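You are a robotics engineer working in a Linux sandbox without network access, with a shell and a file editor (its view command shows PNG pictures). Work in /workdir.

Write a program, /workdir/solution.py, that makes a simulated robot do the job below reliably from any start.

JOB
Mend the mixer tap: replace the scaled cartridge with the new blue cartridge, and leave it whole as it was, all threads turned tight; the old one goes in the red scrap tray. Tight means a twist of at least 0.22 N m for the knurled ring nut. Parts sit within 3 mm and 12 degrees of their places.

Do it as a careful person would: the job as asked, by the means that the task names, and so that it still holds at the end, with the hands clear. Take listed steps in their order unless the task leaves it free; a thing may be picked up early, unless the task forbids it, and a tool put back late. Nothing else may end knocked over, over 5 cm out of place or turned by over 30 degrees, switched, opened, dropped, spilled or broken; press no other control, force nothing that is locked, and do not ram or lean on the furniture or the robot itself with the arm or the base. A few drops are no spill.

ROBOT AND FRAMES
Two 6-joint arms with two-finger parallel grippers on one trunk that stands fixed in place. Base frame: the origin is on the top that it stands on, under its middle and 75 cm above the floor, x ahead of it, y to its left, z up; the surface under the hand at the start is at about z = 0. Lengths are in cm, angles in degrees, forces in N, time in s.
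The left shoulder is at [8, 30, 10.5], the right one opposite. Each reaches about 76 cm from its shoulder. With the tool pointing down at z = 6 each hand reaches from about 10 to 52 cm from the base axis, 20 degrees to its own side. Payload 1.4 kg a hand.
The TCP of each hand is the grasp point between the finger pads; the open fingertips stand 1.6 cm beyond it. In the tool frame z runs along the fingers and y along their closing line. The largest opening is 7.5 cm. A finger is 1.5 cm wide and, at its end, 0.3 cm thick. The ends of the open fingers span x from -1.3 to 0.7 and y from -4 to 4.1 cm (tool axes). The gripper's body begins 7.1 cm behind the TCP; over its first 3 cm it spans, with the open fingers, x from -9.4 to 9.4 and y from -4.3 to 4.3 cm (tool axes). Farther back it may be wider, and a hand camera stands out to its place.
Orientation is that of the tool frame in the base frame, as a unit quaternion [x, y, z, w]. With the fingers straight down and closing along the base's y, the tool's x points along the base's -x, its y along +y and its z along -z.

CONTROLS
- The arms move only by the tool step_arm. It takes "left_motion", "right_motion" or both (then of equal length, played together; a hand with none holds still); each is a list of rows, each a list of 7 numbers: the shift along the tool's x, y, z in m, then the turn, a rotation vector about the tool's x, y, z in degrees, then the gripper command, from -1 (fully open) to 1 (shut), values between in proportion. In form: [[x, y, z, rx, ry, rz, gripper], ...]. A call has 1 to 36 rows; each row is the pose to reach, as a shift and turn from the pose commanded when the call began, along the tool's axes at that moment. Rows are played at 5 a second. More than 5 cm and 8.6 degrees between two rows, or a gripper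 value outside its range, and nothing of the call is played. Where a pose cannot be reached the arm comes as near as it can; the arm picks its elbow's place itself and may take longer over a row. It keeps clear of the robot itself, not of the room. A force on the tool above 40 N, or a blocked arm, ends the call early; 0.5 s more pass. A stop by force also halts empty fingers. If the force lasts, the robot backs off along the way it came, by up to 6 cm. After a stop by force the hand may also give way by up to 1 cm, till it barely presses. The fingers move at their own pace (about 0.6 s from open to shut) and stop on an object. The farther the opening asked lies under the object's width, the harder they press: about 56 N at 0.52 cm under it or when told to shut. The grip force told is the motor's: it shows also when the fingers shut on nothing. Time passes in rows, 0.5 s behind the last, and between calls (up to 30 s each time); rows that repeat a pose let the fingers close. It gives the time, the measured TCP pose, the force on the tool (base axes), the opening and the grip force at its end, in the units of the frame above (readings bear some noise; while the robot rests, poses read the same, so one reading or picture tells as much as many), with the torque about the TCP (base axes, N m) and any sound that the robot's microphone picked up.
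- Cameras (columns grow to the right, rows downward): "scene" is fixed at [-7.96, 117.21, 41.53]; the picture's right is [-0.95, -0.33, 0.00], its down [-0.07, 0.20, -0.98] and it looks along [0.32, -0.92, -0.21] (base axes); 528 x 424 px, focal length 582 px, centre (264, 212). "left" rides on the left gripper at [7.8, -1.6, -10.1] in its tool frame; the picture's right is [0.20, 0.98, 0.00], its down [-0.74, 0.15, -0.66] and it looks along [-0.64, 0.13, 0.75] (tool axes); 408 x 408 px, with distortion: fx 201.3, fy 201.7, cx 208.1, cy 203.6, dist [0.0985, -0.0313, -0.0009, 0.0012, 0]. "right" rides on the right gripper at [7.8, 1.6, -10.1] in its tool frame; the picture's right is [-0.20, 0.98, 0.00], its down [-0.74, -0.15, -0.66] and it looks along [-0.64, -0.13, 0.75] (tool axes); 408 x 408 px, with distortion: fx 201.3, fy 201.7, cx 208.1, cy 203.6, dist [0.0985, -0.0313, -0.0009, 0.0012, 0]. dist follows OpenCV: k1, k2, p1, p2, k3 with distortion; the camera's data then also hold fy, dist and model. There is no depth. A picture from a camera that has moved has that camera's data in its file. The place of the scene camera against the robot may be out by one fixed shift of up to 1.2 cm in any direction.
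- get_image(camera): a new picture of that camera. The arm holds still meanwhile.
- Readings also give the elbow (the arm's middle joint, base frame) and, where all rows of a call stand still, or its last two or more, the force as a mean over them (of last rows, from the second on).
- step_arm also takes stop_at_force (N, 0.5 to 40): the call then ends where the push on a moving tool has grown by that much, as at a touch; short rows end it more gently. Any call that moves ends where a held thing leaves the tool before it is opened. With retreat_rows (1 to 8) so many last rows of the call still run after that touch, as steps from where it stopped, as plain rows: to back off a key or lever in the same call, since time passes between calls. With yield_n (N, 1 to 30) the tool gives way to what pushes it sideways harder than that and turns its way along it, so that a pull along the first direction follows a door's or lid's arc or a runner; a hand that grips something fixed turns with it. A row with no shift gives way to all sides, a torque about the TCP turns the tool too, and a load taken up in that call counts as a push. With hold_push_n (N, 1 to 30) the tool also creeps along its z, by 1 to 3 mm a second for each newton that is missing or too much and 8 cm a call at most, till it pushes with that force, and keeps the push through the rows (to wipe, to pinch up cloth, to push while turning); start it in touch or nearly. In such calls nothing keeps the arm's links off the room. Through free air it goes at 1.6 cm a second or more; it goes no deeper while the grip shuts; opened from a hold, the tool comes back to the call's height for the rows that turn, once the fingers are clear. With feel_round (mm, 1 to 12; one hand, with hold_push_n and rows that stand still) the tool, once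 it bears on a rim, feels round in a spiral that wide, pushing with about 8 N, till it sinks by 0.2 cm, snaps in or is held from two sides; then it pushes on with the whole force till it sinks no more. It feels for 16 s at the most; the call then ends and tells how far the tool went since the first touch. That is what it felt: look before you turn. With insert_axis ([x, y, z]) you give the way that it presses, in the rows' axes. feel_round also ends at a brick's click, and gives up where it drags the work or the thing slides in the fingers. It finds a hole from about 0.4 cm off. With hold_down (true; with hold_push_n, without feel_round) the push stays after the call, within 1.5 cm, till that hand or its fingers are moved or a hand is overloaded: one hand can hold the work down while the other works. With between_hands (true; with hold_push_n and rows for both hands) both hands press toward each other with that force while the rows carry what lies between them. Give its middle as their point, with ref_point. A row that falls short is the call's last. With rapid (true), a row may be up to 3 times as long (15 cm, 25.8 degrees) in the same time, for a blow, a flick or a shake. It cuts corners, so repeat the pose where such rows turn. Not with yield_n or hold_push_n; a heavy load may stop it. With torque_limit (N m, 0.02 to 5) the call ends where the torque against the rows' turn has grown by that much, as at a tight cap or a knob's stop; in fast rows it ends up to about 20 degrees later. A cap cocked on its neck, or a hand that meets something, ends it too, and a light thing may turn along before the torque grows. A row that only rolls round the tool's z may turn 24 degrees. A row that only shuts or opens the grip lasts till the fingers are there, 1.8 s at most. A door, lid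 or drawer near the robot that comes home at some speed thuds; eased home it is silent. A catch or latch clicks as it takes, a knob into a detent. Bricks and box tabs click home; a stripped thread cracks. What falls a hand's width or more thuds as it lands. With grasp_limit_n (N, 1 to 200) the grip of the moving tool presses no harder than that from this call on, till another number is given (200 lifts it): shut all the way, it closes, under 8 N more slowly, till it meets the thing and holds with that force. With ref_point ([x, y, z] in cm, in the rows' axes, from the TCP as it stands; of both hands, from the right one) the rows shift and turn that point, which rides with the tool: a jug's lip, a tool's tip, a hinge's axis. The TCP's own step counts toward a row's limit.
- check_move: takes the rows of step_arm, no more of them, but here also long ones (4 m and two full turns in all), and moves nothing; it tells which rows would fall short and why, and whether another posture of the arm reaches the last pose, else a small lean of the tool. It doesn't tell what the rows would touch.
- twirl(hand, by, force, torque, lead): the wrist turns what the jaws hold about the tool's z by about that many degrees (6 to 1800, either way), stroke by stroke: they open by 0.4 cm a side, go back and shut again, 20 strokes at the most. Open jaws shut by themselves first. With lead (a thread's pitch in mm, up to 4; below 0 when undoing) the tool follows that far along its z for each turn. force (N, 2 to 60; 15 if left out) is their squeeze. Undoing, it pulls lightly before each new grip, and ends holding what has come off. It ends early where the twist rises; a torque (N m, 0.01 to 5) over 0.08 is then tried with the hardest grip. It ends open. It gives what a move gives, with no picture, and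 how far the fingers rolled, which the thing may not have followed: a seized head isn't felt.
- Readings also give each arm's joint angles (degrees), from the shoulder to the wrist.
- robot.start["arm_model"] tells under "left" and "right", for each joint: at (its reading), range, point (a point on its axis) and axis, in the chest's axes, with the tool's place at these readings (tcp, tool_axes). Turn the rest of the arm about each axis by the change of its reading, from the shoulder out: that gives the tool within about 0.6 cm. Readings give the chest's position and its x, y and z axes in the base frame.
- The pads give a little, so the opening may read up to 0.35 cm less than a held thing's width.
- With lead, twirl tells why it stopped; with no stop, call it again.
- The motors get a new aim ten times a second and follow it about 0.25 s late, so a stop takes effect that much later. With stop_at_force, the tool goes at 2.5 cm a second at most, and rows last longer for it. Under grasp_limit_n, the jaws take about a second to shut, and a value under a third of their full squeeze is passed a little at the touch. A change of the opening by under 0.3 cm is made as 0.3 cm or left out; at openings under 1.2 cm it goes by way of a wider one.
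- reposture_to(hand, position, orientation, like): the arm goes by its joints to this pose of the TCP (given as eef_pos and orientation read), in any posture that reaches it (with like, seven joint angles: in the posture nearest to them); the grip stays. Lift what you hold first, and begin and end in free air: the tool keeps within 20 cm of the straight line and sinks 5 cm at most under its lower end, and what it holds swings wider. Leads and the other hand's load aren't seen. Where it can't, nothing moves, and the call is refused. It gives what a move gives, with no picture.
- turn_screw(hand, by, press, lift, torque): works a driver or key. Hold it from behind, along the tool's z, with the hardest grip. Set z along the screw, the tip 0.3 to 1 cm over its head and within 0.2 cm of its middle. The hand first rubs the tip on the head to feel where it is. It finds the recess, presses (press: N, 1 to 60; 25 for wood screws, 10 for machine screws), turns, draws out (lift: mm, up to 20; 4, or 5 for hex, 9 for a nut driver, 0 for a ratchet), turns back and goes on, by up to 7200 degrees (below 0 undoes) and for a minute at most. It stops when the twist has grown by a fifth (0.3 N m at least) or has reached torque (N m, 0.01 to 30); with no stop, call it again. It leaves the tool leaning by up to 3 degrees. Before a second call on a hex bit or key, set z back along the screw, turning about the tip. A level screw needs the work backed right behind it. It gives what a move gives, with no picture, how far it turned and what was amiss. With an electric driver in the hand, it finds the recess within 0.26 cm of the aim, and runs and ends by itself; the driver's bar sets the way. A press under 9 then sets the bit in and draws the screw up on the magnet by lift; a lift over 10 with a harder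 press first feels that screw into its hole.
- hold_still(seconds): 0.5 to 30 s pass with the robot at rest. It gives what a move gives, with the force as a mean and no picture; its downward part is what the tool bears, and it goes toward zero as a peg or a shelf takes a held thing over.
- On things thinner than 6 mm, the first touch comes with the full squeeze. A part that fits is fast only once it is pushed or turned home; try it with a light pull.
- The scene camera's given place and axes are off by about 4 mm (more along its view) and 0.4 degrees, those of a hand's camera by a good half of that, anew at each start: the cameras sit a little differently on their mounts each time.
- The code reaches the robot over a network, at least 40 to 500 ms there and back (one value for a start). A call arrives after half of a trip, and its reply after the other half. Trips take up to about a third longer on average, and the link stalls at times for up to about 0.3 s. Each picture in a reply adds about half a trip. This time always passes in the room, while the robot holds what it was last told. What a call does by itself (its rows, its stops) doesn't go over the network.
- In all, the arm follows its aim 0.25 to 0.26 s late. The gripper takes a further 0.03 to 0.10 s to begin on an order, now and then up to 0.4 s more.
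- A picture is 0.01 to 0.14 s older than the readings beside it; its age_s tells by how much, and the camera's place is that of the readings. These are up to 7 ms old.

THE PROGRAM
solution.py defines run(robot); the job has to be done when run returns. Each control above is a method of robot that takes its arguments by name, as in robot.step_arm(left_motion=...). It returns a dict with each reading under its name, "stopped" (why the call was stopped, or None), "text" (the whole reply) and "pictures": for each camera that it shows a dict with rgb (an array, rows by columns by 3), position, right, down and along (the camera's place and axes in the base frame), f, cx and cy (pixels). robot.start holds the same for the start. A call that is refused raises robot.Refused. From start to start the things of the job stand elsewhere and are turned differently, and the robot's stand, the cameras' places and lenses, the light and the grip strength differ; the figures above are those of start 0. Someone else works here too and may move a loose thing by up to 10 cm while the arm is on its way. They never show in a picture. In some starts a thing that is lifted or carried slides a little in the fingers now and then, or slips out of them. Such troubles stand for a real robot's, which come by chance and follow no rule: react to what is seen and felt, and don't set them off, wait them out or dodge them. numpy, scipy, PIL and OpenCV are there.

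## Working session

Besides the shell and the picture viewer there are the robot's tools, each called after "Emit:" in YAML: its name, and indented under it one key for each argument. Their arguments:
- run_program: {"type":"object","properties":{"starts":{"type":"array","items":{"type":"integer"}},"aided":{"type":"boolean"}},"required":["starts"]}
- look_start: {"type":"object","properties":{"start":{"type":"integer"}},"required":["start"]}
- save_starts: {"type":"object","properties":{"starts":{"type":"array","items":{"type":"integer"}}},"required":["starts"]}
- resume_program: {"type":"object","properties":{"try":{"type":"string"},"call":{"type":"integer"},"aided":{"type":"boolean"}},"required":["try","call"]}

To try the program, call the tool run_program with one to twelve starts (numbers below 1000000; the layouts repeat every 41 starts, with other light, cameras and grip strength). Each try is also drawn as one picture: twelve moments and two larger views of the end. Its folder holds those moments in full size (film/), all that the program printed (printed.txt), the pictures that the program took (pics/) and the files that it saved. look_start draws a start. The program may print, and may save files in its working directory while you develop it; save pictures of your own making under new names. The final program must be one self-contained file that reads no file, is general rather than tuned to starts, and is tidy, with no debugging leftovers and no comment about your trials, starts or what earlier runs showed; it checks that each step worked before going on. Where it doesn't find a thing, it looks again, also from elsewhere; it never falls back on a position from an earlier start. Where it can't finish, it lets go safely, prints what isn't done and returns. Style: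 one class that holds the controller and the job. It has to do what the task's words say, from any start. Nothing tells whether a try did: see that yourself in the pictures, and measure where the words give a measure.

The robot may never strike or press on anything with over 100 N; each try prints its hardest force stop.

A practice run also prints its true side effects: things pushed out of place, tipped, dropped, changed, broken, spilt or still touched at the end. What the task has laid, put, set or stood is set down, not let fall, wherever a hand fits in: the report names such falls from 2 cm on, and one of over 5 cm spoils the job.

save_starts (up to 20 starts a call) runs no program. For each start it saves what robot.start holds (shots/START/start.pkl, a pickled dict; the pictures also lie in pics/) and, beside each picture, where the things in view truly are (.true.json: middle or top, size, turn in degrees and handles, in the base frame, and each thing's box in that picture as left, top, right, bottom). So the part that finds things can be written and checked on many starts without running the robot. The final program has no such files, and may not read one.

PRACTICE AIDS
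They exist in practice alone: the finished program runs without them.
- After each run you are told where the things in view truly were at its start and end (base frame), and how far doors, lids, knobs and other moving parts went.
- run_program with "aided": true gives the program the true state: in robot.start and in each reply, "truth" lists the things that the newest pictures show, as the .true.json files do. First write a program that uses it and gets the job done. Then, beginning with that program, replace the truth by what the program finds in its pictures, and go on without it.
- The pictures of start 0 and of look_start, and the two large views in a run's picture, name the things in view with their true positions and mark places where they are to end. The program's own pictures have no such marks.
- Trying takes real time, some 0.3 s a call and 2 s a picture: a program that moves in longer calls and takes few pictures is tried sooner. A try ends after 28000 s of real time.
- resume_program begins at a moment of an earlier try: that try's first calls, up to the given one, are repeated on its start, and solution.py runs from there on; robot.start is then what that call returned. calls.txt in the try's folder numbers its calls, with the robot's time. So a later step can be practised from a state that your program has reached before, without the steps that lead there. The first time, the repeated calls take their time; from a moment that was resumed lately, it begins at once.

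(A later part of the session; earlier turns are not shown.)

```bash
cd /workdir && sed -n 1,420p src/job.py
```

```text
def part(seat, entry, guided, width, hold, squeeze, past=0.0, push=0.0, top=None, keyed=False, snaps=False):
    """What the job knows of a part.

    seat: its height on the tap; entry: the height it must clear; guided: how far above its seat it must stay upright;
    width, hold, squeeze: its width at the grip, the grip's height on it and the grip's force in N;
    past: how near its seat it is once past every rim; push: the force in N that it is put on with;
    top: the opening of the fingers and the height on the part for pressing it home from above.
    """
    return SimpleNamespace(**locals())


PARTS = {
    'old cartridge': part(6.7, 9.7, 3.3, 1.6, 5.15, 200),
    'new cartridge': part(6.7, 9.7, 3.8, 1.6, 5.15, 200, 0.2, 24, (0.0, 6.82), keyed=True),
    'nut': part(8.77, 13.55, 2.3, 3.9, 1.85, 200, 0.8, 7),
    'dome': part(8.55, 13.55, 2.0, 4.5, 1.85, 35, 0.7, 15, (2.4, 2.25), snaps=True),
    'collar': part(10.78, 13.55, 1.5, 2.55, 1.78, 15, 0.3, 7, (2.0, 0.9)),
    'lever': part(12.0, 13.55, 2.3, 3.7, 1.85, 200, 0.6, 20, (1.0, 2.38), keyed=True, snaps=True),
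}
JOINTS = [0, 1, 3, 4, 5, 6]
CLEAR = 18.0
FINGERTIP = 1.56
TOUCH = 7.0
PITCH = 0.15
WAIST = frame(UP * 10)
BOARD_TOP, TRAY_FLOOR = 1.1, 0.4


def grip_on(name, azimuth, lean=0.0):
    """The tool's pose in a part's frame when it grips that part."""
    return upright(UP * PARTS[name].hold, azimuth) @ frame(axes=turn([0, -lean, 0]) @ DOWN) @ frame([0.1, 0, 0])


def azimuth_of(tool):
    return yaw_of(tool[:3, :3] @ DOWN)


def above(pose, height):
    return frame(UP * height) @ pose


def at_height(pose, height):
    return frame([*pose[:2, 3], height], pose[:3, :3])


def levelled(pose, height=0.0):
    """The pose stood upright, and raised by height."""
    return upright(pose[:3, 3] + UP * height, yaw_of(pose))


class TapRepair:
    """The controller of the two arms, and the job. A step that fails raises RuntimeError."""

    def __init__(self, robot):
        self.robot, self.reading = robot, robot.start
        self.fitted = {'tap': 0.0}
        self.fitted.update((name, PARTS[name].seat) for name in ('old cartridge', 'nut', 'dome', 'collar', 'lever'))
        self.loose, self.heard, self.twists = {}, set(), [0.1] * 3
        self.holding = self.held = None
        self.arms = {hand: self.prepare_arm(hand) for hand in ('right', 'left')}

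    # Readings and pictures

    def prepare_arm(self, hand):
        given, chest = self.robot.start['arm_model'][hand], np.array(self.robot.start['chest position'])
        axis = np.array(given['axis'])[JOINTS]
        model = SimpleNamespace(
            at=np.array(given['at'])[JOINTS], range=np.array(given['range'])[JOINTS],
            axis=axis / np.linalg.norm(axis, axis=1)[:, None], point=np.array(given['point'])[JOINTS] + chest,
            tool=frame(given['tcp'] + chest, Rotation.from_matrix(np.transpose(given['tool_axes'])).as_matrix()))
        arm = self.arm = SimpleNamespace(hand=hand, model=model, base=model.point[0] * [1, 1, 0], offset=np.zeros(6),
                                         bias=np.zeros(6), grip=-1.0, table=0.0, drag=0.0, pictures=[], places={},
                                         mount_support=0.0, in_step=True)
        arm.command = self.joints()
        first = self.robot.start['pictures'][hand]
        arm.mount = arm.given_mount = inv(forward(model, arm.command)[0]) @ self.camera_pose(first)
        self.fit_mount(self.picture(first))
        return arm

    def read(self, key):
        return np.array(self.reading[f'{self.arm.hand}_{key}'], float)

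    def joints(self):
        return solve(self.arm.model, frame(self.read('eef_pos'), Rotation.from_quat(self.read('orientation')).as_matrix()))

    def pose_at(self, joints):
        """Where the tool truly is when the joints read these angles."""
        return forward(self.arm.model, joints + self.arm.offset)[0]

    def tool(self):
        return self.pose_at(self.joints())

    @staticmethod
    def camera_pose(data):
        axes = np.transpose([data['right'], data['down'], data['along']])
        return frame(data['position'], Rotation.from_matrix(axes).as_matrix())

    def picture(self, data=None):
        arm = self.arm
        data = data or self.robot.get_image(camera=arm.hand)['pictures'][arm.hand]
        pic = SimpleNamespace(rgb=np.float32(data['rgb']), focal=np.array([data['f'], data.get('fy', data['f'])]),
                              centre=np.array([data['cx'], data['cy']]), dist=data.get('dist', np.zeros(5)),
                              opening=float(self.read('grip_width')),
                              joints=solve(arm.model, self.camera_pose(data) @ inv(arm.given_mount)))
        pic.edges = edge_maps(pic.rgb)
        arm.pictures = arm.pictures[-7:] + [pic]
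        return self.placed(pic)

    def placed(self, pic):
        pic.tool = self.pose_at(pic.joints)
        pic.pose = pic.tool @ self.arm.mount
        return pic

    def fit_mount(self, pic):
        """Corrects the camera's place on the hand by the outline of the open fingers."""
        arm = self.arm
        fit = match(pic, {'fingers': 0.0}, pic.tool, [0.3] * 6, arm.mount, reaches=(12, 8, 5, 3, 2, 1.5))
        if fit.support > max(arm.mount_support + 0.1, 0.5):
            arm.mount, arm.mount_support = inv(fit.pose) @ pic.pose, fit.support
        note('mount', arm.hand, arm.mount[:3, 3], fit.support)  #DBG
        self.placed(pic)

    # Motion

    def joints_for(self, pose, margin=2.0):
        """The readings at which the tool truly has this pose, or None if it is out of reach."""
        model = self.arm.model
        joints = solve(model, pose)
        if joints is not None:
            joints = joints - self.arm.offset
            if (joints > model.range[:, 0] + margin).all() and (joints < model.range[:, 1] - margin).all():
                return joints
        return None

    def leaned(self, pose):
        """The readings for this pose, with the tool leaning outward as little as its reach demands."""
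        across = np.cross(pose[:3, 3] - self.arm.base, UP)
        for lean in np.r_[0:10, 10:62:2]:
            joints = self.joints_for(frame(pose[:3, 3], turn(across / norm(across) * lean) @ pose[:3, :3]))
            if joints is not None:
                return joints
        raise RuntimeError('a place is out of reach')

    def line(self, start, end):
        step = step_of(inv(start) @ end)
        count = int(max(norm(step[:3]) / 1.5, norm(step[3:]) / 20)) + 1
        return [self.leaned(start @ nudge(step * k / count)) for k in range(1, count + 1)]

    def play(self, path, pace=3.0, swing=8.0, **options):
        """Moves through a list of joint readings, by at most pace and swing in a row. Tells what stopped it."""
        arm, rows = self.arm, []
        last = arm.command
        for joints in path:
            joints = np.clip(joints + arm.bias, arm.model.range[:, 0] + 0.4, arm.model.range[:, 1] - 0.4)
            count = 1
            while True:
                between = np.linspace(last, joints, count + 1)
                poses = [forward(arm.model, each)[0] for each in between]
                steps = [step_of(inv(a) @ b) for a, b in zip(poses, poses[1:])]
                excess = max(max(norm(step[:3]) / pace, norm(step[3:]) / swing) for step in steps)
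                if excess <= 1:
                    break
                count = int(np.ceil(count * excess))
            rows += zip(between[1:], poses[1:])
            last = joints
        rows.append(rows[-1])
        while rows:
            origin = inv(forward(arm.model, arm.command)[0])
            steps = [step_of(origin @ pose) for _, pose in rows[:36]]
            steps = steps[:next((k for k, step in enumerate(steps) if norm(step[3:]) > 171), 36)]
            motion = [[*map(float, step[:3] / 100), *map(float, step[3:]), arm.grip] for step in steps]
            self.reading = self.robot.step_arm(**{f'{arm.hand}_motion': motion}, **options)
            arm.command, rows = rows[len(steps) - 1][0], rows[len(steps):]
            text, stopped = self.reading['text'], self.reading['stopped']
            trace(self, len(steps))  #DBG
            self.heard.update(sound for sound in ('snap', 'pop') if sound in text)
            if stopped or 'out of reach' in text or 'commanded pose is now' in text:
                arm.command, arm.bias, arm.in_step, rows = self.joints(), np.zeros(6), False, []
            if self.holding and self.read('grip_width') < PARTS[self.holding].width - 0.8:
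                self.lose_hold()
        return stopped

    def aimed(self):
        """The pose that the tool is meant to have."""
        return self.pose_at(self.arm.command - self.arm.bias)

    def glide(self, goal, **options):
        """Moves the tool in a straight line."""
        return self.play(self.line(self.aimed(), goal), **options)

    def get_in_step(self):
        """After a stop, makes the robot's commanded pose and the program's agree again. Needs free air."""
        arm = self.arm
        arm.command, arm.bias, arm.in_step = self.joints(), np.zeros(6), True
        self.reading = self.robot.reposture_to(hand=arm.hand, position=self.read('eef_pos').tolist(),
                                               orientation=self.read('orientation').tolist(),
                                               like=self.read('joint angles').tolist())

    def travel(self, goal, opening=None):
        """Moves the tool by way of a height that clears everything on the table."""
        if not self.arm.in_step:
            self.glide(at_height(self.tool(), max(self.tool()[2, 3], CLEAR)))
            self.get_in_step()
        here = self.tool()
        self.arm.bias = np.zeros(6)
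        if opening is not None:
            self.arm.grip = max(-1.0, 1 - 2 * opening / 7.5)
        start, end = (at_height(pose, max(pose[2, 3], CLEAR)) for pose in (here, goal))
        rise, top = self.line(here, start), self.leaned(end)
        count = int(np.abs(top - rise[-1]).max() / 20) + 1
        over = [self.pose_at(joints) for joints in np.linspace(rise[-1], top, count + 1)[1:-1]]
        over = [self.leaned(at_height(pose, max(pose[2, 3], CLEAR))) for pose in over]
        if self.play(rise + rise[-1:] + over + [top, top] + self.line(end, goal)):
            raise RuntimeError('the arm was stopped on its way')

    def trim(self, goal, gain=0.7):
        """Shifts the commands against the joints' friction, by how far the tool rests from goal."""
        self.arm.bias = np.clip(self.arm.bias + gain * (self.leaned(goal) - self.joints()), -2.0, 2.0)

    def settle(self, goal, within=0.08):
        self.glide(goal, pace=1.0)
        for _ in range(4):
            error = step_of(inv(self.pose_at(self.leaned(goal))) @ self.tool())
            if norm(error[:3]) < within and norm(error[3:]) < 0.7:
                break
            self.trim(goal)
            self.play([self.leaned(goal)])

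    def stay(self, rows=3, **options):
        self.play([self.arm.command - self.arm.bias] * rows, **options)

    def view(self, point, height=25.0, back=7.0, azimuth=0.0):
        """Takes a picture of a spot on the table from above."""
        outward = point - self.arm.base
        distance = norm(outward[:2])
        back = np.clip(back, distance - 32, distance - 17) if height > 22 else back
        self.travel(upright([*point[:2], height], bearing_of(outward) + azimuth) @ frame([-back, 0, 0], DOWN),
                    opening=None if self.holding else 7.5)
        return self.picture()

    def rest(self):
        """Takes the hand up and to its own side."""
        self.travel(upright(self.arm.base + UP * 24, 25 * (self.arm.hand == 'left')) @ frame([18, 0, 0], DOWN), opening=7.5)

    # Finding things

    def in_hand(self, pic):
        return [(self.holding, pic.tool @ self.held)] if self.holding else []

    def on_tap(self):
        tap = self.arm.places.get('plate')
        return [] if tap is None else [(name, raised(tap, height)) for name, height in self.fitted.items()]

    def stack_of(self, slab):
        return self.fitted if slab == 'plate' else {slab: 0.0}

    def find_flat(self, slab):
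        """Searches the table for the tap's plate, the board or the tray. Gives the picture and the fit."""
        arm = self.arm
        hints = sorted((find_slab(self.placed(pic), slab) for pic in arm.pictures), key=lambda hint: -hint[1])
        spots = [pose[:3, 3] for pose, score in hints[:1] if score > 0.28]
        spots += [arm.places[slab][:3, 3]] if slab in arm.places else []
        spots += [carry(upright(arm.base, -np.sign(arm.base[1]) * bearing), [reach, 0, 0])
                  for reach in (32, 45) for bearing in (40, 5, 65) + (-25,) * (arm.hand == 'left')]
        for spot in spots:
            for _ in range(2):
                pic = self.view(spot)
                rough, score = find_slab(pic, slab, self.in_hand(pic))
                note('slab', slab, rough[:2, 3], yaw_of(rough), score)  #DBG
                if score < 0.28 or norm(rough[:2, 3] - spot[:2]) < 6:
                    break
                spot = rough[:3, 3]
            if score > 0.35:
                doubt = (2, 2, 0.5, 0.6, 0.6, 6) if arm.offset.any() else (2, 2, 2, 4, 4, 6)
                flat = match(pic, {slab: 0.0}, above(rough, arm.table), doubt, others=self.in_hand(pic), reaches=(14, 9, 6, 3)).pose
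                shift = frame([0, 1.5 * (slab == 'plate'), 0])
                fits = [match(pic, self.stack_of(slab), raised(flat, 0, yaw) @ shift, doubt, WAIST, self.in_hand(pic),
                              reaches=(4, 3, 2, 1.5) if slab == 'plate' else (9, 5, 3, 2)) for yaw in (0, 90, 180, 270)]
                fit = max(fits, key=lambda each: each.support)
                note('fits', [round(each.support, 2) for each in fits], fit.pose[:3, 3], yaw_of(fit.pose))  #DBG
                show(pic, self.stack_of(slab), fit, self.in_hand(pic))  #DBG
                if fit.support > 0.45:
                    arm.places[slab] = fit.pose
                    return pic, fit
        raise RuntimeError(f'the {slab} was not found')

    def calibrate(self):
        """Finds the tap and, from several views of it, how far the joints' readings are off."""
        arm = self.arm
        pic, fit = self.find_flat('plate')
        guess = np.r_[np.zeros(6), fit.pose[:2, 3], 0, yaw_of(fit.pose)]
        spread = np.array([1.5, 1.5, 1.5, 4, 4, 4, 10, 10, 0.4, 20])
        views, state = [], guess

        def misfit(values):
            tap = inv(upright(values[6:9], values[9]) @ WAIST)
            errors = [weight @ step_of(tap @ forward(arm.model, joints + values[:6])[0] @ seen @ WAIST)
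                      for joints, seen, weight in views]
            return np.concatenate(errors + [(values - guess) / spread])

        for stance in ((21, 4, -50), (19, 3, -100), (19, 3, 0), (19, 3, 100), (20, 4, 50), (18, -1, 0), None):
            if fit.support > 0.5:
                noise = np.linalg.inv(fit.information) + np.diag([0.04] * 3 + [0.1] * 3) ** 2
                views.append((pic.joints, inv(pic.tool) @ fit.pose, np.linalg.cholesky(np.linalg.inv(noise)).T))
                state = least_squares(misfit, state, loss='soft_l1', f_scale=2).x
                arm.offset, arm.table, arm.places['plate'] = state[:6], state[8], upright(state[6:9], state[9])
                note('calib', state, np.abs(misfit(state)).max(), fit.support)  #DBG
            if stance:
                pic = self.view(arm.places['plate'][:3, 3], *stance)
                fit = match(pic, self.fitted, arm.places['plate'], (1, 1, 1, 2, 2, 4), WAIST, search=22,
                            reaches=(7, 5, 3, 2, 1.5, 1.5))
                show(pic, self.fitted, fit)  #DBG
        if len(views) < 5 or np.abs(misfit(state)).max() > 6:
            raise RuntimeError('the views of the tap do not agree')

    def track(self, slab, pic):
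        """Updates the place of the tap, the board or the tray from a picture. Tells if it is still there."""
        guess = at_height(levelled(self.arm.places[slab]), self.arm.table)
        for search in (6, 25):
            fit = match(pic, self.stack_of(slab), guess, (0.6, 0.6, 0.2, 0.2, 0.2, 2), WAIST, self.in_hand(pic), search)
            if fit.support > 0.55:
                break
        note('track', slab, step_of(inv(guess @ WAIST) @ fit.pose @ WAIST), 'support', fit.support, fit.count)  #DBG
        show(pic, self.stack_of(slab), fit, self.in_hand(pic))  #DBG
        if fit.support > 0.45:
            self.arm.places[slab] = fit.pose
        return fit.support > 0.45

    def tap_in(self, pic):
        """The tap's pose by this picture; if it has gone, it is searched for and the step fails."""
        if not self.track('plate', pic):
            self.find_flat('plate')
            raise RuntimeError('the tap has moved')
        return self.arm.places['plate']

    def looks_like(self, name, pic, pose):
        """Whether the colour at this pose is that of the part."""
        radius, height, low, high = {'new cartridge': (1.0, 3.07, -3, -0.15), 'old cartridge': (1.0, 3.07, 0.1, 0.7),
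                                     'collar': (1.15, 0.9, 0.6, 3), 'nut': (1.5, 1.35, 0.08, 0.7)}.get(name, (1.3, 2.3, -0.3, 0.13))
        theta = np.radians(np.arange(0, 360, 15))
        points = carry(pose, np.c_[radius * np.cos(theta), radius * np.sin(theta), height + 0 * theta])
        points = points[visible(pic, points, [(name, pose)])]
        note('  tint', name, np.median(tint(pic, points), 1) if len(points) else None)  #DBG
        return len(points) > 3 and low < np.median(tint(pic, points)[1]) < high

    def spot_part(self, name, pic, guess, search=14):
        """The pose of a loose part that stands near guess, or None."""
        fit = match(pic, {name: 0.0}, guess, (1, 1, 0.12, 0.4, 0.4, 4), frame(UP), self.in_hand(pic), search)
        note('spot', name, fit.pose[:3, 3], yaw_of(fit.pose), 'moved', step_of(inv(guess) @ fit.pose)[:3], 'support', fit.support, fit.count)  #DBG
        show(pic, {name: 0.0}, fit, self.in_hand(pic))  #DBG
        return fit.pose if fit.support > 0.55 and self.looks_like(name, pic, fit.pose) else None

    def ground_at(self, point):
        """The height of the surface under a point."""
        for slab, top, middle in (('board', BOARD_TOP, 0), ('plate', 1.1, -1.5), ('tray', TRAY_FLOOR, 0)):
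            if slab in self.arm.places:
                local = carry(inv(levelled(self.arm.places[slab])), point)[:2] - [0, middle]
                if (np.abs(local) < np.array(SLABS[slab][0]) / 2).all():
                    return self.arm.places[slab][2, 3] + top
        return self.arm.table

    def scan_for(self, name, pic, middle, span):
        """Searches a picture for a standing part, within span of middle."""
        shape = {'lever': 'hub', 'new cartridge': 'old cartridge'}.get(name, name)
        known = [pose[:2, 3] for other, pose in self.loose.items() if other != name] + [pose[:2, 3] for _, pose in self.on_tap()[:1]]
        found = []
        for x in np.arange(-span, span + 0.1, 2.5):
            for y in np.arange(-span, span + 0.1, 2.5):
                place = middle + [x, y, 0]
                guess = upright([*place[:2], self.ground_at(place)])
                points, tangents = seen_edges(pic, {shape: 0.0}, guess, self.in_hand(pic))
                if len(points) > 35:
                    found.append((best_shift(pic, *pixels_and_normals(pic, guess, points, tangents), 12)[1], guess))
        fits = []
        for _, guess in sorted(found, key=lambda each: -each[0])[:25]:
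            pose = match(pic, {shape: 0.0}, guess, (2, 2, 0.05, 0.1, 0.1, 20), frame(UP), self.in_hand(pic), 12, (2, 1.5)).pose
            if all(norm(pose[:2, 3] - place) > 2 for place in known) and self.looks_like(name, pic, pose):
                known.append(pose[:2, 3])
                turned = [levelled(raised(pose, 0, yaw)) for yaw in (range(0, 360, 5) if PARTS[name].keyed else [0])]
                guess = max(turned, key=lambda each: edge_score(pic, name, each, self.in_hand(pic)))
                fits.append(match(pic, {name: 0.0}, guess, (1, 1, 0.12, 0.4, 0.4, 4), frame(UP), self.in_hand(pic), 3))
        note('scan', name, [(fit.pose[:2, 3], round(yaw_of(fit.pose)), round(fit.support, 2)) for fit in fits])  #DBG
        return [fit.pose for fit in sorted(fits, key=lambda each: -each.support) if fit.support > 0.55]

    def find_part(self, name, near):
        """Searches for a loose part around a point, and confirms it by a closer look."""
        outward = upright(near, bearing_of(near - self.arm.base))
        for shift in ((0, 0), (-3, 12), (-3, -12), (10, 0), (-10, 0)):
            middle = carry(outward, [*shift, 0])
            for guess in self.scan_for(name, self.view(middle, 19.0, 4.0), middle, 12.5)[:2]:
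                pose = self.spot_part(name, self.view(guess[:3, 3], 15.0, 1.0), guess)
                if pose is not None:
                    self.loose[name] = pose
                    return
        raise RuntimeError(f'the {name} was not found')

    def pose_of(self, name):
        return raised(self.arm.places['plate'], self.fitted[name]) if name in self.fitted else self.loose[name]

    def sight(self, name):
        """Looks at a part that is to be gripped; if it has gone, it is searched for and the step fails."""
        pic = self.picture()
        if name in self.fitted:
            self.tap_in(pic)
        else:
            last = self.loose[name]
            pose = self.spot_part(name, pic, levelled(last))
            if pose is None:
                self.find_part(name, last[:3, 3])
                raise RuntimeError(f'the {name} has moved')
            self.loose[name] = pose
        return self.pose_of(name)

    def check_held(self, pic):
        """Measures how the held part sits between the fingers."""
        name, pads = self.holding, inv(self.held) @ frame(UP * 0.8)
        for spread, search in (((0.12, 0.05, 0.12, 0.6, 1.5, 2), 5), ((0.5, 0.08, 0.5, 1.5, 12, 8), 20)):
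            fit = match(pic, {name: 0.0}, pic.tool @ self.held, spread, pads, self.on_tap(), search,
```

```bash
cd /workdir && sed -n 421,900p src/job.py
```

```text
                        (3, 2, 1.5, 1.5) if search < 10 else (8, 5, 3, 2, 1.5))
            if fit.support > 0.55:
                break
        note('held', name, step_of(inv(pic.tool @ self.held @ pads) @ fit.pose @ pads), 'support', fit.support, fit.count)  #DBG
        show(pic, {name: 0.0}, fit, self.on_tap())  #DBG
        if fit.support < 0.42:
            raise RuntimeError(f'the {name} is not seen between the fingers')
        self.held = inv(pic.tool) @ fit.pose

    # Gripping and setting down

    def effort(self, pose, rise, grip):
        """How awkward it is to hold a part by this grip from a pose up to rise above it."""
        joints = [self.joints_for(raised(pose, height) @ grip, 3.5) for height in (rise, 0)]
        return np.inf if joints[0] is None or joints[1] is None else abs(joints[0][5]) / 15

    def best_grip(self, name, source, rise, target=None, target_rise=0.0):
        """The grip that leans least and lets a part go up from source and down to target. Gives its cost too."""
        azimuths = np.array([60, 75, 90, 105, 120, 270] if name == 'lever' else range(0, 360, 15))
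        best = np.inf, None
        for lean in (0,) if name == 'nut' else range(0, 42, 3):
            if lean >= best[0]:
                break
            grips = [grip_on(name, azimuth, lean) for azimuth in azimuths]
            costs = lean + np.array([self.effort(source, rise, grip) for grip in grips])
            if target is not None:
                later = np.array([self.effort(target, target_rise, grip) for grip in grips])
                costs += later if PARTS[name].keyed else later.min()
            if PARTS[name].keyed:
                costs += np.abs(wrap(azimuths - 90)) / 8
            if costs.min() < best[0]:
                best = costs.min(), grips[costs.argmin()]
        return best

    def best_turn(self, target, rise):
        """The target, turned about its axis as suits the arm that holds a part."""
        return min((raised(target, 0, yaw) for yaw in range(0, 360, 15)),
                   key=lambda pose: self.effort(pose, rise, inv(self.held)))

    def close(self, name):
        self.arm.grip = 1.0
        self.stay(6, grasp_limit_n=PARTS[name].squeeze)
        if abs(self.read('grip_width') - PARTS[name].width) > 0.4:
            self.open(PARTS[name].width + 2)
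            raise RuntimeError(f'the fingers missed the {name}')

    def open(self, opening):
        self.holding = None
        self.arm.grip = max(-1.0, 1 - 2 * opening / 7.5)
        self.stay(3)

    def come_to(self, name, grip, opening):
        """Brings the fingers to a part, looking on the way."""
        hover = max(3.5, 15.2 - self.fitted[name] - PARTS[name].hold + FINGERTIP) if name in self.fitted else 3.5
        self.travel(raised(self.pose_of(name), hover) @ grip, opening)
        for _ in range(3):
            before = self.pose_of(name)
            pose = self.sight(name)
            if norm(pose[:2, 3] - before[:2, 3]) < 0.6:
                break
            self.glide(raised(pose, hover) @ grip)
        self.glide(raised(pose, 2.0) @ grip, pace=1.0)
        self.trim(raised(pose, 2.0) @ grip)
        self.settle(raised(pose, 0.7) @ grip, 0.15)
        goal = self.sight(name) @ grip
        self.settle(goal, 0.11)

    def take_hold(self, name):
        self.close(name)
        self.holding, self.held = name, inv(self.tool()) @ self.pose_of(name)
        self.held[1, 3] -= carry(self.held, UP * (PARTS[name].hold - 0.8))[1]

    def grasp(self, name, grip):
        if grip is None:
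            raise RuntimeError(f'the {name} is out of reach')
        note('GRASP', name, step_of(grip @ frame(axes=DOWN)))  #DBG
        self.come_to(name, grip, PARTS[name].width + 2.2)
        self.take_hold(name)

    def lose_hold(self):
        name, self.holding = self.holding, None
        if name not in self.fitted:
            fallen = levelled(self.tool() @ self.held)
            self.loose[name] = at_height(fallen, self.ground_at(fallen[:3, 3]))
        raise RuntimeError(f'the {name} slipped out of the fingers')

    def push(self):
        """How hard the tool presses down, beyond the joints' friction."""
        return self.read('contact_force')[2] - self.arm.drag

    def sink(self, goal, free, limit):
        """Lowers the tool toward goal till it presses with limit or a part snaps in. Gives its height above goal.

        More than free above goal it should meet nothing.
        """
        height, drags = self.aimed()[2, 3] - goal[2, 3], []
        self.heard.clear()
        while True:
            height -= 0.3 if self.push() < 12 else 0.15
            stopped = self.glide(above(goal, height))
            actual = self.tool()[2, 3] - goal[2, 3]
            note('  sink', height, actual, step_of(inv(goal) @ self.tool()))  #DBG
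            if actual > free and actual - height < 0.5:
                drags.append(self.read('contact_force')[2])
                self.arm.drag = np.clip(np.median(drags), 0, 8)
                self.trim(above(goal, height), 0.5)
            elif self.push() > limit and actual - height > 0.1 or self.read('contact_force')[2] > 33:
                return actual
            if stopped or 'snap' in self.heard or actual < -0.9 or height < actual - 2.5:
                return actual

    def unload(self):
        """Takes the push off the tool where it has got to."""
        self.glide(at_height(self.aimed(), self.tool()[2, 3] + 0.05), pace=0.4)

    def let_go(self, rise=3.5):
        self.open(PARTS[self.holding].width + 1.4)
        self.glide(above(self.aimed(), rise), pace=1.0)

    def set_down(self, target):
        name = self.holding
        self.travel(raised(target, 1.8) @ inv(self.held))
        self.check_held(self.picture())
        goal = target @ inv(self.held)
        self.settle(above(goal, 1.2), 0.15)
        if self.sink(goal, 0.5, TOUCH) > 0.7:
            raise RuntimeError(f'something is in the way of the {name}')
        self.unload()
        self.loose[name] = levelled(self.tool() @ self.held)
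        self.let_go()

    def free_spot(self):
        """A pose on the board for the held part, away from the other parts and from the tap."""
        name, arm = self.holding, self.arm
        pic = self.view(arm.places['board'][:3, 3], 20.0, 3.0)
        if not self.track('board', pic):
            self.find_flat('board')
        if 'new cartridge' in self.loose and name != 'new cartridge':
            last = self.loose['new cartridge']
            pose = self.spot_part('new cartridge', pic, levelled(last))
            if pose is None:
                self.find_part('new cartridge', last[:3, 3])
            else:
                self.loose['new cartridge'] = pose
        board = levelled(arm.places['board'], BOARD_TOP)
        taken = [(arm.places['plate'][:2, 3], 15.0), (carry(arm.places['plate'], [0, -9, 0])[:2], 10.0), (arm.base[:2], 18.0)]
        for other, pose in self.loose.items():
            if other != name:
                taken.append((pose[:2, 3], 10.0 if 'cartridge' in other else 7.0))
                taken += [(carry(pose, [0, -6, 0])[:2], 6.0)] * (other == 'lever')
        best = -np.inf, None
        for x in np.arange(-7.5, 7.6, 1):
            for y in np.arange(-8.5, 8.6, 1):
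                place = carry(board, [x, y, 0])
                pose = upright(place, bearing_of(place - arm.base) - azimuth_of(inv(self.held)))
                ends = [place, carry(pose, [0, -6, 0])] if name == 'lever' else [place]
                room = min(norm(end[:2] - point) - (gap if k == 0 else gap - 5) for k, end in enumerate(ends) for point, gap in taken)
                score = min(room, 0.5) * 10 - abs(norm((place - arm.base)[:2]) - 27) / 6 + norm([x, y]) / 4
                if score > best[0]:
                    best = score, pose
        note('spot for', name, best[0], best[1][:3, 3])  #DBG
        return best[1]

    # Work on the tap

    def draw_off(self, name):
        """Pulls the held part up until it is clear of the tap."""
        spec, start = PARTS[name], self.aimed()
        rise = spec.seat + spec.guided - (inv(self.arm.places['plate']) @ start @ self.held)[2, 3]
        if self.glide(above(start, rise), pace=0.25) or self.tool()[2, 3] < start[2, 3] + rise - 1.0:
            raise RuntimeError(f'the {name} does not come off')
        del self.fitted[name]
        self.glide(above(start, rise + max(spec.entry + 1.5 - spec.seat - spec.guided, 0)), pace=0.6)
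        pic = self.picture()
        self.check_held(pic)
        self.track('plate', pic)

    def strokes(self):
        """The grips on the nut at the two ends of a turning stroke, as azimuths on the tap."""
        tap = self.arm.places['plate']
        middle = bearing_of(tap[:3, 3] - self.arm.base) - yaw_of(tap)
        return middle - 84, middle + 84

    def round_nut(self, start, end, lift):
        """Moves the tool about the nut from one azimuth to another."""
        nut = raised(self.pose_of('nut'), lift)
        self.play([self.leaned(nut @ grip_on('nut', azimuth)) for azimuth in np.linspace(start, end, int(abs(end - start) / 15) + 2)[1:]])

    def wind(self, start, end, lift):
        """Turns the gripped nut in steps till it resists. Gives the twist that it bore over three steps, in N m."""
        way, now, twists, borne = np.sign(end - start), start, [0.0] * 3, 0.0
        while abs(end - now) > 0.5 and borne < 0.5:
            step = way * min(14 if twists[-1] < 0.18 else 3, abs(end - now))
            self.fitted['nut'] += step * PITCH / 360
            self.round_nut(now, now + step, lift)
            now += step
            self.twists.append(-way * self.read('torque')[2])
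            twists.append(self.twists[-1] - np.median(self.twists))
            borne = max(borne, twists[-1] if twists[-1] > 0.85 else min(twists[-3:]))
            drift = norm(self.tool()[:2, 3] - self.aimed()[:2, 3])
            note('  step', round(now - start), round(twists[-1], 2), drift)  #DBG
            if drift > 0.9:
                break
        if twists[-1] > 0.18:
            self.round_nut(now, now - way * twists[-1] * 7, lift)
        return borne

    def regrip_nut(self, azimuth):
        tap = self.arm.places['plate']
        middle = np.mean(self.strokes())
        self.open(PARTS['nut'].width + 1.8)
        self.round_nut(middle + wrap(azimuth_of(inv(tap) @ self.aimed()) - middle), azimuth, 0.2)
        self.fitted['nut'] = PARTS['nut'].seat + np.clip(self.seat_gap('nut'), 0, 0.6)
        self.settle(self.pose_of('nut') @ grip_on('nut', azimuth), 0.12)
        self.take_hold('nut')

    def nut_is_free(self):
        """Pulls lightly on the nut and tells if it follows."""
        start, before = self.aimed(), self.tool()[2, 3]
        for pull in np.arange(0.2, 2.0, 0.2):
            self.glide(above(start, pull))
            risen, force = self.tool()[2, 3] - before, -self.read('contact_force')[2] - 1.5 * self.arm.drag
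            note('  pull', pull, risen, self.read('contact_force'))  #DBG
            if force > 8:
                break
            if risen > 0.6:
                return True
        self.glide(start)
        return False

    def unscrew(self):
        low, high = self.strokes()
        self.grasp('nut', grip_on('nut', low))
        for _ in range(14):
            self.wind(low, high, 0.12)
            if self.nut_is_free():
                self.held = inv(self.tool()) @ raised(self.pose_of('nut'), self.tool()[2, 3] - (self.pose_of('nut') @ grip_on('nut', 0))[2, 3])
                return
            self.regrip_nut(low)
        raise RuntimeError('the nut does not come off')

    def take_off(self, name):
        if name == 'nut':
            self.unscrew()
        else:
            self.grasp(name, self.best_grip(name, self.pose_of(name), PARTS[name].guided)[1])
        self.draw_off(name)

    def remove(self, name):
        if name in self.fitted:
            self.take_off(name)
        if self.holding:
            self.set_down(self.free_spot())
        else:
            self.view(self.loose[name][:3, 3], 19.0, 4.0)
        self.sight(name)

    def scrap_cost(self, hand):
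        """The cheapest way for this hand to take the old cartridge from the tap to the tray: cost, grip and place."""
        self.arm = self.arms[hand]
        places = {**self.arms['right'].places, **self.arms['left'].places, **self.arm.places}
        tray = at_height(levelled(places['tray']), self.arm.table + TRAY_FLOOR)
        outward = tray[:3, 3] - self.arm.base
        tray[:3, 3] -= outward * [1, 1, 0] / norm(outward) * np.clip(norm(outward) - 40, 0, 2.5)
        source = raised(places['plate'], PARTS['old cartridge'].seat)
        return (*self.best_grip('old cartridge', source, PARTS['old cartridge'].guided, tray, 3.0), tray)

    def choose_scrap_hand(self):
        costs = {hand: self.scrap_cost(hand)[0] for hand in ('right', 'left')}
        note('scrap costs', costs)  #DBG
        if costs['left'] > max(20, costs['right']):
            self.rest()
            self.arm = self.arms['right']
            self.calibrate()

    def scrap(self):
        name = 'old cartridge'
        if name in self.fitted:
            self.find_flat('tray')
            self.grasp(name, self.scrap_cost(self.arm.hand)[1])
            self.draw_off(name)
        if not self.holding:
            self.pick_up(name, None)
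        self.find_flat('tray')
        self.set_down(self.best_turn(self.scrap_cost(self.arm.hand)[2], 3.0))
        self.sight(name)
        del self.loose[name]
        if self.arm.hand == 'right':
            self.rest()
            self.arm = self.arms['left']

    def pick_up(self, name, target):
        self.grasp(name, self.best_grip(name, self.loose[name], 3.5, target, PARTS[name].guided)[1])
        del self.loose[name]
        self.glide(above(self.aimed(), 2.0), pace=0.5)
        self.check_held(self.picture())

    def aim(self, yaw, height):
        """Holds the part over the tap's axis at this height, correcting by what the camera shows.

        Gives the tool's pose with the part in its seat.
        """
        for count in range(4):
            self.settle(raised(self.arm.places['plate'], height, yaw) @ inv(self.held))
            pic = self.picture()
            self.check_held(pic)
            tap = self.tap_in(pic)
            error = step_of(inv(raised(tap, height, yaw)) @ pic.tool @ self.held)
            note('aim', error)  #DBG
            if norm(error[:2]) < 0.09 + 0.02 * count and abs(error[5]) < 2:
                break
        return raised(tap, PARTS[self.holding].seat, yaw) @ inv(self.held)

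    def feel_round(self, goal, gap, radius):
        """Rubs the held part round on a rim, pressing lightly, so that it can drop in."""
        seat, swing = goal @ self.held, 14 * radius * PARTS[self.holding].keyed
        circle = [upright([radius * np.cos(theta), radius * np.sin(theta), gap - 0.3], swing * np.sin(2 * theta))
                  for theta in np.radians(np.arange(0, 421, 20))] + [frame(UP * (gap - 0.3))]
        self.play([self.leaned(seat @ shift @ inv(self.held)) for shift in circle])

    def put_on(self, name):
        """Lowers the held part onto the tap till it is past every rim. Gives the tool's pose with the part seated."""
        spec, tap = PARTS[name], self.arm.places['plate']
        yaw = 0.0 if spec.keyed else yaw_of(inv(tap) @ self.best_turn(raised(tap, spec.seat), spec.guided))
        if name == 'nut':
            yaw = self.strokes()[1] - azimuth_of(inv(self.held))
        self.travel(raised(tap, spec.entry + 1.5, yaw) @ inv(self.held))
        pic = self.picture()
        self.check_held(pic)
        self.tap_in(pic)
        goal, entry = self.aim(yaw, spec.entry + 0.7), spec.entry - spec.seat
        gap = self.sink(goal, entry + 0.15, TOUCH)
        for radius in (0.15, 0.25, 0.35, 0.5, None):
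            if name == 'new cartridge' and gap < entry - 0.5:
                gap = self.sink(goal, np.inf, spec.push)
            note('landed', name, gap)  #DBG
            if gap < spec.past:
                return goal
            if radius:
                self.feel_round(goal, gap, radius)
                gap = self.sink(goal, np.inf, TOUCH + 2)
        raise RuntimeError(f'the {name} does not go on')

    def seat_gap(self, name):
        """How far a part on the tap stands above its seat, by a picture."""
        pic = self.picture()
        tap = self.tap_in(pic)
        below = [each for each in self.on_tap() if each[0] != name]
        fit = match(pic, {name: 0.0}, raised(tap, self.fitted[name]), (0.06, 0.06, 0.5, 1.5, 1.5, 5), frame(UP), below, 8)
        offset = step_of(inv(raised(tap, PARTS[name].seat)) @ fit.pose)
        note('seat gap', name, offset, fit.support)  #DBG
        show(pic, {name: 0.0}, fit, below)  #DBG
        if fit.support < 0.45:
            raise RuntimeError(f'the {name} is not seen on the tap')
        return offset[2]

    def press_home(self, name):
        """Presses on a part from above with the fingertips."""
        spec = PARTS[name]
        opening, height = spec.top
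        grip = above(self.best_grip(name, raised(self.pose_of(name), height + FINGERTIP - spec.hold), 1.0)[1],
                     height + FINGERTIP - spec.hold)
        self.come_to(name, above(grip, 1.0), opening)
        self.sink(raised(self.arm.places['plate'], spec.seat) @ grip, 0.7, 28)
        self.glide(at_height(self.aimed(), 17.5), pace=1.0)
        self.open(spec.width + 1.4)

    def screw_on(self):
        low, high = self.strokes()
        self.fitted['nut'] = (inv(self.arm.places['plate']) @ self.tool())[2, 3] - PARTS['nut'].hold
        slips = 0
        for count in range(14):
            twist = self.wind(high, low, -0.1)
            note('stroke', count, twist)  #DBG
            slips += twist > 0.35
            if twist > 0.5 or slips == 3:
                return
            self.regrip_nut(high)
        raise RuntimeError('the nut does not get tight')

    def refit(self, name):
        spec = PARTS[name]
        if name in self.fitted:
            self.take_off(name)
        if not self.holding:
            self.pick_up(name, raised(self.arm.places['plate'], spec.seat))
        goal = self.put_on(name)
        self.fitted[name] = spec.seat
        if name == 'nut':
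            self.screw_on()
        else:
            if spec.snaps and 'snap' not in self.heard:
                self.sink(goal, np.inf, spec.push)
            self.unload()
        self.fitted[name] = spec.seat
        self.let_go(spec.entry + 2.5 - spec.seat)
        gap = self.seat_gap(name)
        if spec.top and (gap > 0.2 or spec.snaps and 'snap' not in self.heard):
            self.press_home(name)
            gap = self.seat_gap(name)
        if gap > 0.28:
            raise RuntimeError(f'the {name} is not in its seat')

    def look_round(self):
        self.arm = self.arms['right']
        self.find_flat('tray')
        self.rest()
        self.arm = self.arms['left']
        self.calibrate()
        board = self.find_flat('board')[1].pose
        self.find_part('new cartridge', board[:3, 3])

    def back_off(self):
        """Lets go of a part that is still on the tap, and takes the hand up."""
        if self.holding in self.fitted:
            self.glide(self.tool())
            self.open(PARTS[self.holding].width + 1.4)
        self.glide(at_height(self.aimed(), max(self.tool()[2, 3], CLEAR)), pace=0.6)

    def steps(self):
        return ([(self.look_round,)] + [(self.remove, name) for name in ('lever', 'collar', 'dome', 'nut')]
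                + [(self.choose_scrap_hand,), (self.scrap,)]
                + [(self.refit, name) for name in ('new cartridge', 'nut', 'dome', 'collar', 'lever')] + [(self.rest,)])

    def work(self):
        for index, (step, *names) in enumerate(self.steps()):
            if checkpoint(self, index, step, names): continue  #DBG
            for attempt in range(4):
                try:
                    if attempt:
                        self.back_off()
                    step(*names)
                    break
                except (RuntimeError, self.robot.Refused) as trouble:
                    note('TROUBLE', trouble, traceback.extract_tb(trouble.__traceback__)[-2:][0].name)  #DBG
                    print(trouble)
            else:
                return


def run(robot):
    TapRepair(robot).work()
```

```bash
cd /workdir && cat dev/wrap.py dev/build.py dev/lg.py dev/ov.py dev/cal.py; ls runs; ls runs/017_start8 | head -30
```

```text
# ---- development wrapper ----
import pickle, base64, zlib, traceback, time as _time, os
np.set_printoptions(suppress=True, precision=2, linewidth=220)
_LOG = open('log.txt', 'w')
_S = SimpleNamespace(calls=CALLS0, truth=None, n=0, job=None)
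def note(*a):
    _LOG.write(' '.join(f'{x:.2f}' if isinstance(x, (float, np.floating)) else str(x) for x in a) + '\n'); _LOG.flush()
def trace(job, rows):
    r = job.reading; a = job.arm
    extra = [l for l in r['text'].split('\n') if l.strip() and not l.startswith(('left_', 'right_', 'chest', 'time', 'left joints', 'right joints', 'truth'))]
    want = job.pose_at(a.command - a.bias); got = job.tool()
    note(f'    #{_S.calls} t{r["time"]} n{rows} {a.hand[0]}', want[:3, 3], 'err', got[:3, 3] - want[:3, 3], np.round(step_of(got @ inv(want))[3:], 1), 'F', r[a.hand + '_contact_force'], 'T', r[a.hand + '_torque'], 'w', r[a.hand + '_grip_width'], r[a.hand + '_gripper_force'], r['stopped'] or '', extra or '')
def show(pic, stack, fit, others=()):
    _S.n += 1
    p = {k: v for k, v in vars(pic).items() if k != 'edges'}; p['rgb'] = np.uint8(p['rgb'])
    pickle.dump(dict(pic=p, stack=dict(stack), fit=vars(fit), others=list(others), truth=_S.truth, call=_S.calls, holding=_S.job and _S.job.holding), open(f'fit{_S.n:03d}_{list(stack)[-1][:3]}.pkl', 'wb'))
    note(f'      [fit{_S.n:03d}]')
class _Robot:
    def __init__(s, r): s._r = r; s.start = r.start; s.Refused = r.Refused; s._last = None
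    def __getattr__(s, k):
        def f(**kw):
            if _S.job is not None: _ALL.write(pickle.dumps((_S.calls, snapshot(_S.job)))); _ALL.flush()
            out = getattr(s._r, k)(**kw); _S.calls += 1
            t = out.get('truth')
            if t and k == 'get_image':
                t = t['things'] if isinstance(t, dict) else t
                _S.truth = t
                cur = {x['name']: (tuple(x['centre']), x['yaw'], x['tilt']) for x in t if 'centre' in x}
                s._last = s._last or {}
                ch = {n: v for n, v in cur.items() if s._last.get(n) != v}; s._last.update(cur)
                if ch: note('      truth', '; '.join(f'{n.split()[-2][:5]}.{n.split()[-1][:4]} {list(v[0])} y{v[1]:.0f} t{v[2]}' for n, v in ch.items()))
            return out
        return f
_ALL = open('allstates.pkl', 'wb')
def snapshot(job):
    st = {k: v for k, v in vars(job).items() if k not in ('robot', 'reading')}
    keep = {h: a.pictures for h, a in job.arms.items()}
    for a in job.arms.values(): a.pictures = []
    raw = pickle.dumps((st, _S.calls, {k: v for k, v in job.reading.items() if k not in ('pictures', 'truth')}))
    for h, a in job.arms.items(): a.pictures = keep[h]
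    return raw
def checkpoint(job, index, step, names):
    if index < FIRST: return True
    if index > LAST + 1: return True
    note('=====', index, step.__name__, names, 'call', _S.calls, 'cpu', _time.process_time())
    open(f'state{index:02d}.pkl', 'wb').write(snapshot(job))
    return index > LAST
def run(robot):
    r = _Robot(robot)
    try:
        if STATE:
            job = TapRepair.__new__(TapRepair); st, _, reading = pickle.loads(zlib.decompress(base64.b64decode(STATE)))
            vars(job).update(st); job.robot = r; job.reading = reading
        else:
            job = TapRepair(r)
        _S.job = job
        EXTRA(job) if EXTRA else job.work()
    except Exception:
        note(traceback.format_exc()); print(traceback.format_exc()[-700:])
    note('END call', _S.calls, 'cpu', _time.process_time())
"""build.py final | build.py dev [last] | build.py resume RUN INDEX [last] [extra.py]"""
import sys,pickle,base64,zlib,re
src=open('/workdir/src/geo.py').read()+open('/workdir/src/job.py').read()
if sys.argv[1]=='final':
    out=''.join(l for l in src.splitlines(True) if '#DBG' not in l)
else:
    state=None;first=0;calls=0;rest=sys.argv[2:]
    if sys.argv[1]=='resume':
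        first=int(rest[1].split('@')[0])
        if '@' in rest[1]:
            f=open(f'/workdir/runs/{rest[0]}/allstates.pkl','rb')
            while True:
                c,raw=pickle.load(f)
                if c==int(rest[1].split('@')[1]): break
        else: raw=open(f'/workdir/runs/{rest[0]}/state{first:02d}.pkl','rb').read()
        calls=pickle.loads(raw)[1]
        state=base64.b64encode(zlib.compress(raw)).decode(); rest=rest[2:]; print('resume at call',calls)
    last=int(rest[0]) if rest else 99
    out=src+f'\nSTATE={state!r}\nFIRST={first}\nLAST={last}\nCALLS0={calls}\nEXTRA=None\n'+open('/workdir/dev/wrap.py').read()
    if len(rest)>1: out+=open(rest[1]).read()
open('/workdir/solution.py','w').write(out)
compile(out,'solution.py','exec')
"""lg.py RUN [from_pattern] [to_pattern] [-v]: compact log"""
import sys,glob,re
v='-v' in sys.argv; a=[x for x in sys.argv[1:] if x!='-v']
L=open(glob.glob(f'/workdir/runs/{a[0]}*/log.txt')[0]).read().split('\n')
if len(a)>1:
    i=next(k for k,l in enumerate(L) if re.search(a[1],l)); L=L[i:]
if len(a)>2:
    i=next((k for k,l in enumerate(L) if k and re.search(a[2],l)),len(L)); L=L[:i+1]
out=[];last=''
for l in L:
    l=re.sub(r'\s+',' ',l).replace('[ ','[').replace(' ]',']').strip()
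    if l.startswith('[fit'): out[-1]+=' '+l[4:-1].lstrip('0').join('<>'); continue
    if l.startswith('#'):
        last=l
        if not v and not re.search('heard|stopped|reach|commanded',l): continue
    if l.startswith('tint') and not v: continue
    if l.startswith(('sink','pull','step')) and not v:
        m=re.search(r'F \[.*?, .*?, (.*?)\]',last); l=' '.join(l.split()[:3])+(f' f{m[1]}' if m else '')
        if out[-1].startswith(l[:4]): out[-1]+=' |'+l[4:]; continue
    out.append(l[:230] if l.startswith(('truth','#')) else l)
print('\n'.join(out))
"""ov.py RUN cols scale half n1 n2 ... : overlays of fits (rotated 180), cropped round the fit (half=0: whole)"""
import sys,glob,pickle,numpy as np,cv2
from PIL import Image
sys.path.insert(0,'/workdir/src')
from geo import *
def load(run,n):
    d=pickle.load(open(glob.glob(f'/workdir/runs/{run}*/fit{int(n):03d}_*.pkl')[0],'rb'))
    pic=SimpleNamespace(**d['pic']); pic.rgb=np.float32(pic.rgb); pic.edges=edge_maps(pic.rgb)
    return pic,d
def draw(pic,stack,pose,others,sc,half,label='',centre=None,gain=1.5):
    im=cv2.resize(np.uint8(np.clip(pic.rgb*gain,0,255)),None,fx=sc,fy=sc,interpolation=cv2.INTER_CUBIC)
    pts,tan=seen_edges(pic,stack,pose,others) if stack else (np.zeros((0,3)),0)
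    if len(pts):
        px,nm=pixels_and_normals(pic,pose,pts,tan); g,c=nearest_edges(pic,px,nm,1.5)
        for p,a,b in zip(px,g,c):
            cv2.circle(im,tuple(np.int32(np.round(((p+0.5)*sc-0.5)*8))),8,(0,255,0) if abs(a)<0.75 and b>0.3 else (255,0,255),-1,cv2.LINE_AA,3)
    if half:
        c=project(pic,carry(pose,[[0,0,max(stack.values())+1]]))[0] if centre is None else np.array(centre)
        x,y=np.int32(np.clip(c,half,408-half)*sc); h=int(half*sc); im=im[y-h:y+h,x-h:x+h]
    im=np.ascontiguousarray(im[::-1,::-1]); cv2.putText(im,label,(3,14),0,0.5,(255,255,0),1)
    return im
def sheet(ims,cols,out='/tmp/a.png'):
    h=max(i.shape[0] for i in ims); w=max(i.shape[1] for i in ims)
    M=np.zeros((h*((len(ims)+cols-1)//cols),w*cols,3),np.uint8)
    for i,im in enumerate(ims): M[(i//cols)*h:(i//cols)*h+im.shape[0],(i%cols)*w:(i%cols)*w+im.shape[1]]=im
    Image.fromarray(M).save(out)
if __name__=='__main__':
    run,cols,sc,half=sys.argv[1],int(sys.argv[2]),float(sys.argv[3]),int(sys.argv[4]); ims=[]
    for n in sys.argv[5:]:
        raw=n.endswith('r'); n=n.rstrip('r'); pic,d=load(run,n)
        c=project(pic,carry(d['fit']['pose'],[[0,0,max(d['stack'].values())+1]]))[0]
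        ims.append(draw(pic,{} if raw else d['stack'],d['fit']['pose'],d['others'],sc,half,f"{n} {list(d['stack'])[-1]} {d['fit']['support']:.2f}",c))
    sheet(ims,cols)
import sys,glob,pickle,numpy as np
sys.path.insert(0,'/workdir/dev'); sys.path.insert(0,'/workdir/src')
from ov import *
np.set_printoptions(suppress=True,precision=2,linewidth=200)
run=sys.argv[1]
st=pickle.load(open(glob.glob(f'runs/{run}*/state01.pkl')[0],'rb'))[0]; arm=st['arms']['left']
WAIST=frame(UP*10)
V=[]
for f in sorted(glob.glob(f'runs/{run}*/fit*.pkl')):
    n=int(f.split('fit')[-1][:3]); pic,d=load(run,n); k=list(d['stack'])[0]
    if k not in('tap','board') or pic.tool[1,3]<-12 or d['fit']['support']<0.6: continue
    fit=match(pic,d['stack'],d['fit']['pose'],(2,2,2,4,4,6),WAIST,d['others'],reaches=(3,2,1.5,1.5))
    noise=np.linalg.inv(fit.information)+np.diag([0.04]*3+[0.1]*3)**2
    V.append((n,k,pic.joints,inv(pic.tool)@fit.pose,np.linalg.cholesky(np.linalg.inv(noise)).T,list(d['stack'])[-1],d['holding']))
def res(v,each,weighted=True):
    n,k,j,seen,W=each[:5]
    P=upright(v[6:9],v[9]) if k=='tap' else upright([v[10],v[11],v[8]],v[12])
    m=arm.mount@nudge(v[13:19])@inv(arm.mount)
    e=step_of(inv(P@WAIST)@forward(arm.model,j+v[:6])[0]@m@seen@WAIST)
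    return W@e if weighted else e
t,b=arm.places['plate'],arm.places['board']
g=np.r_[np.zeros(6),t[:2,3],0,yaw_of(t),b[:2,3],yaw_of(b),np.zeros(6)]
for label,sel,zs,ms in (('init z fixed',lambda e:e[0]<=8,0.15,1e-3),('init z free',lambda e:e[0]<=8,1,1e-3),('init+board',lambda e:e[0]<=9,1,1e-3),('init+board+mount',lambda e:e[0]<=9,1,1),('all',lambda e:True,1,1e-3),('all+mount',lambda e:True,1,1)):
    sp=np.r_[1.5,1.5,1.5,4,4,4,10,10,zs,20,10,10,20,np.array([.1,.1,.1,.4,.4,.4])*ms]
    r=least_squares(lambda v:np.concatenate([res(v,e) for e in V if sel(e)]+[(v-g)/sp]),g,loss='soft_l1',f_scale=2)
    E=np.array([res(r.x,e,False) for e in V]); T=np.array([e[1]=='tap' and e[0]>9 for e in V])
    print(label,r.x,'cost',round(r.cost,1)); print('   later tap mean',E[T].mean(0),'sd',E[T].std(0))
    if len(sys.argv)>2 and label in sys.argv[2:]:
        for e,x in zip(V,E): print(e[0],e[5],e[6],e[2].round(),x)
002_start1
003_start0
004_start0
005_start0
006_start0
007_start0
008_start0
009_start0
010_start0
011_start0
012_start0
013_start0
014_start0
015_start0
016_start0
017_start1
017_start3
017_start5
017_start8
allstates.pkl
calls.txt
film
film.png
fit001_tra.pkl
fit002_lev.pkl
fit003_lev.pkl
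fit004_lev.pkl
fit005_lev.pkl
fit006_lev.pkl
fit007_lev.pkl
fit008_lev.pkl
fit009_boa.pkl
fit010_new.pkl
fit011_lev.pkl
fit012_lev.pkl
fit013_lev.pkl
fit014_col.pkl
fit015_boa.pkl
fit016_new.pkl
fit017_lev.pkl
fit018_lev.pkl
fit019_col.pkl
fit020_col.pkl
fit021_col.pkl
fit022_dom.pkl
fit023_boa.pkl
fit024_new.pkl
fit025_col.pkl
fit026_col.pkl
```

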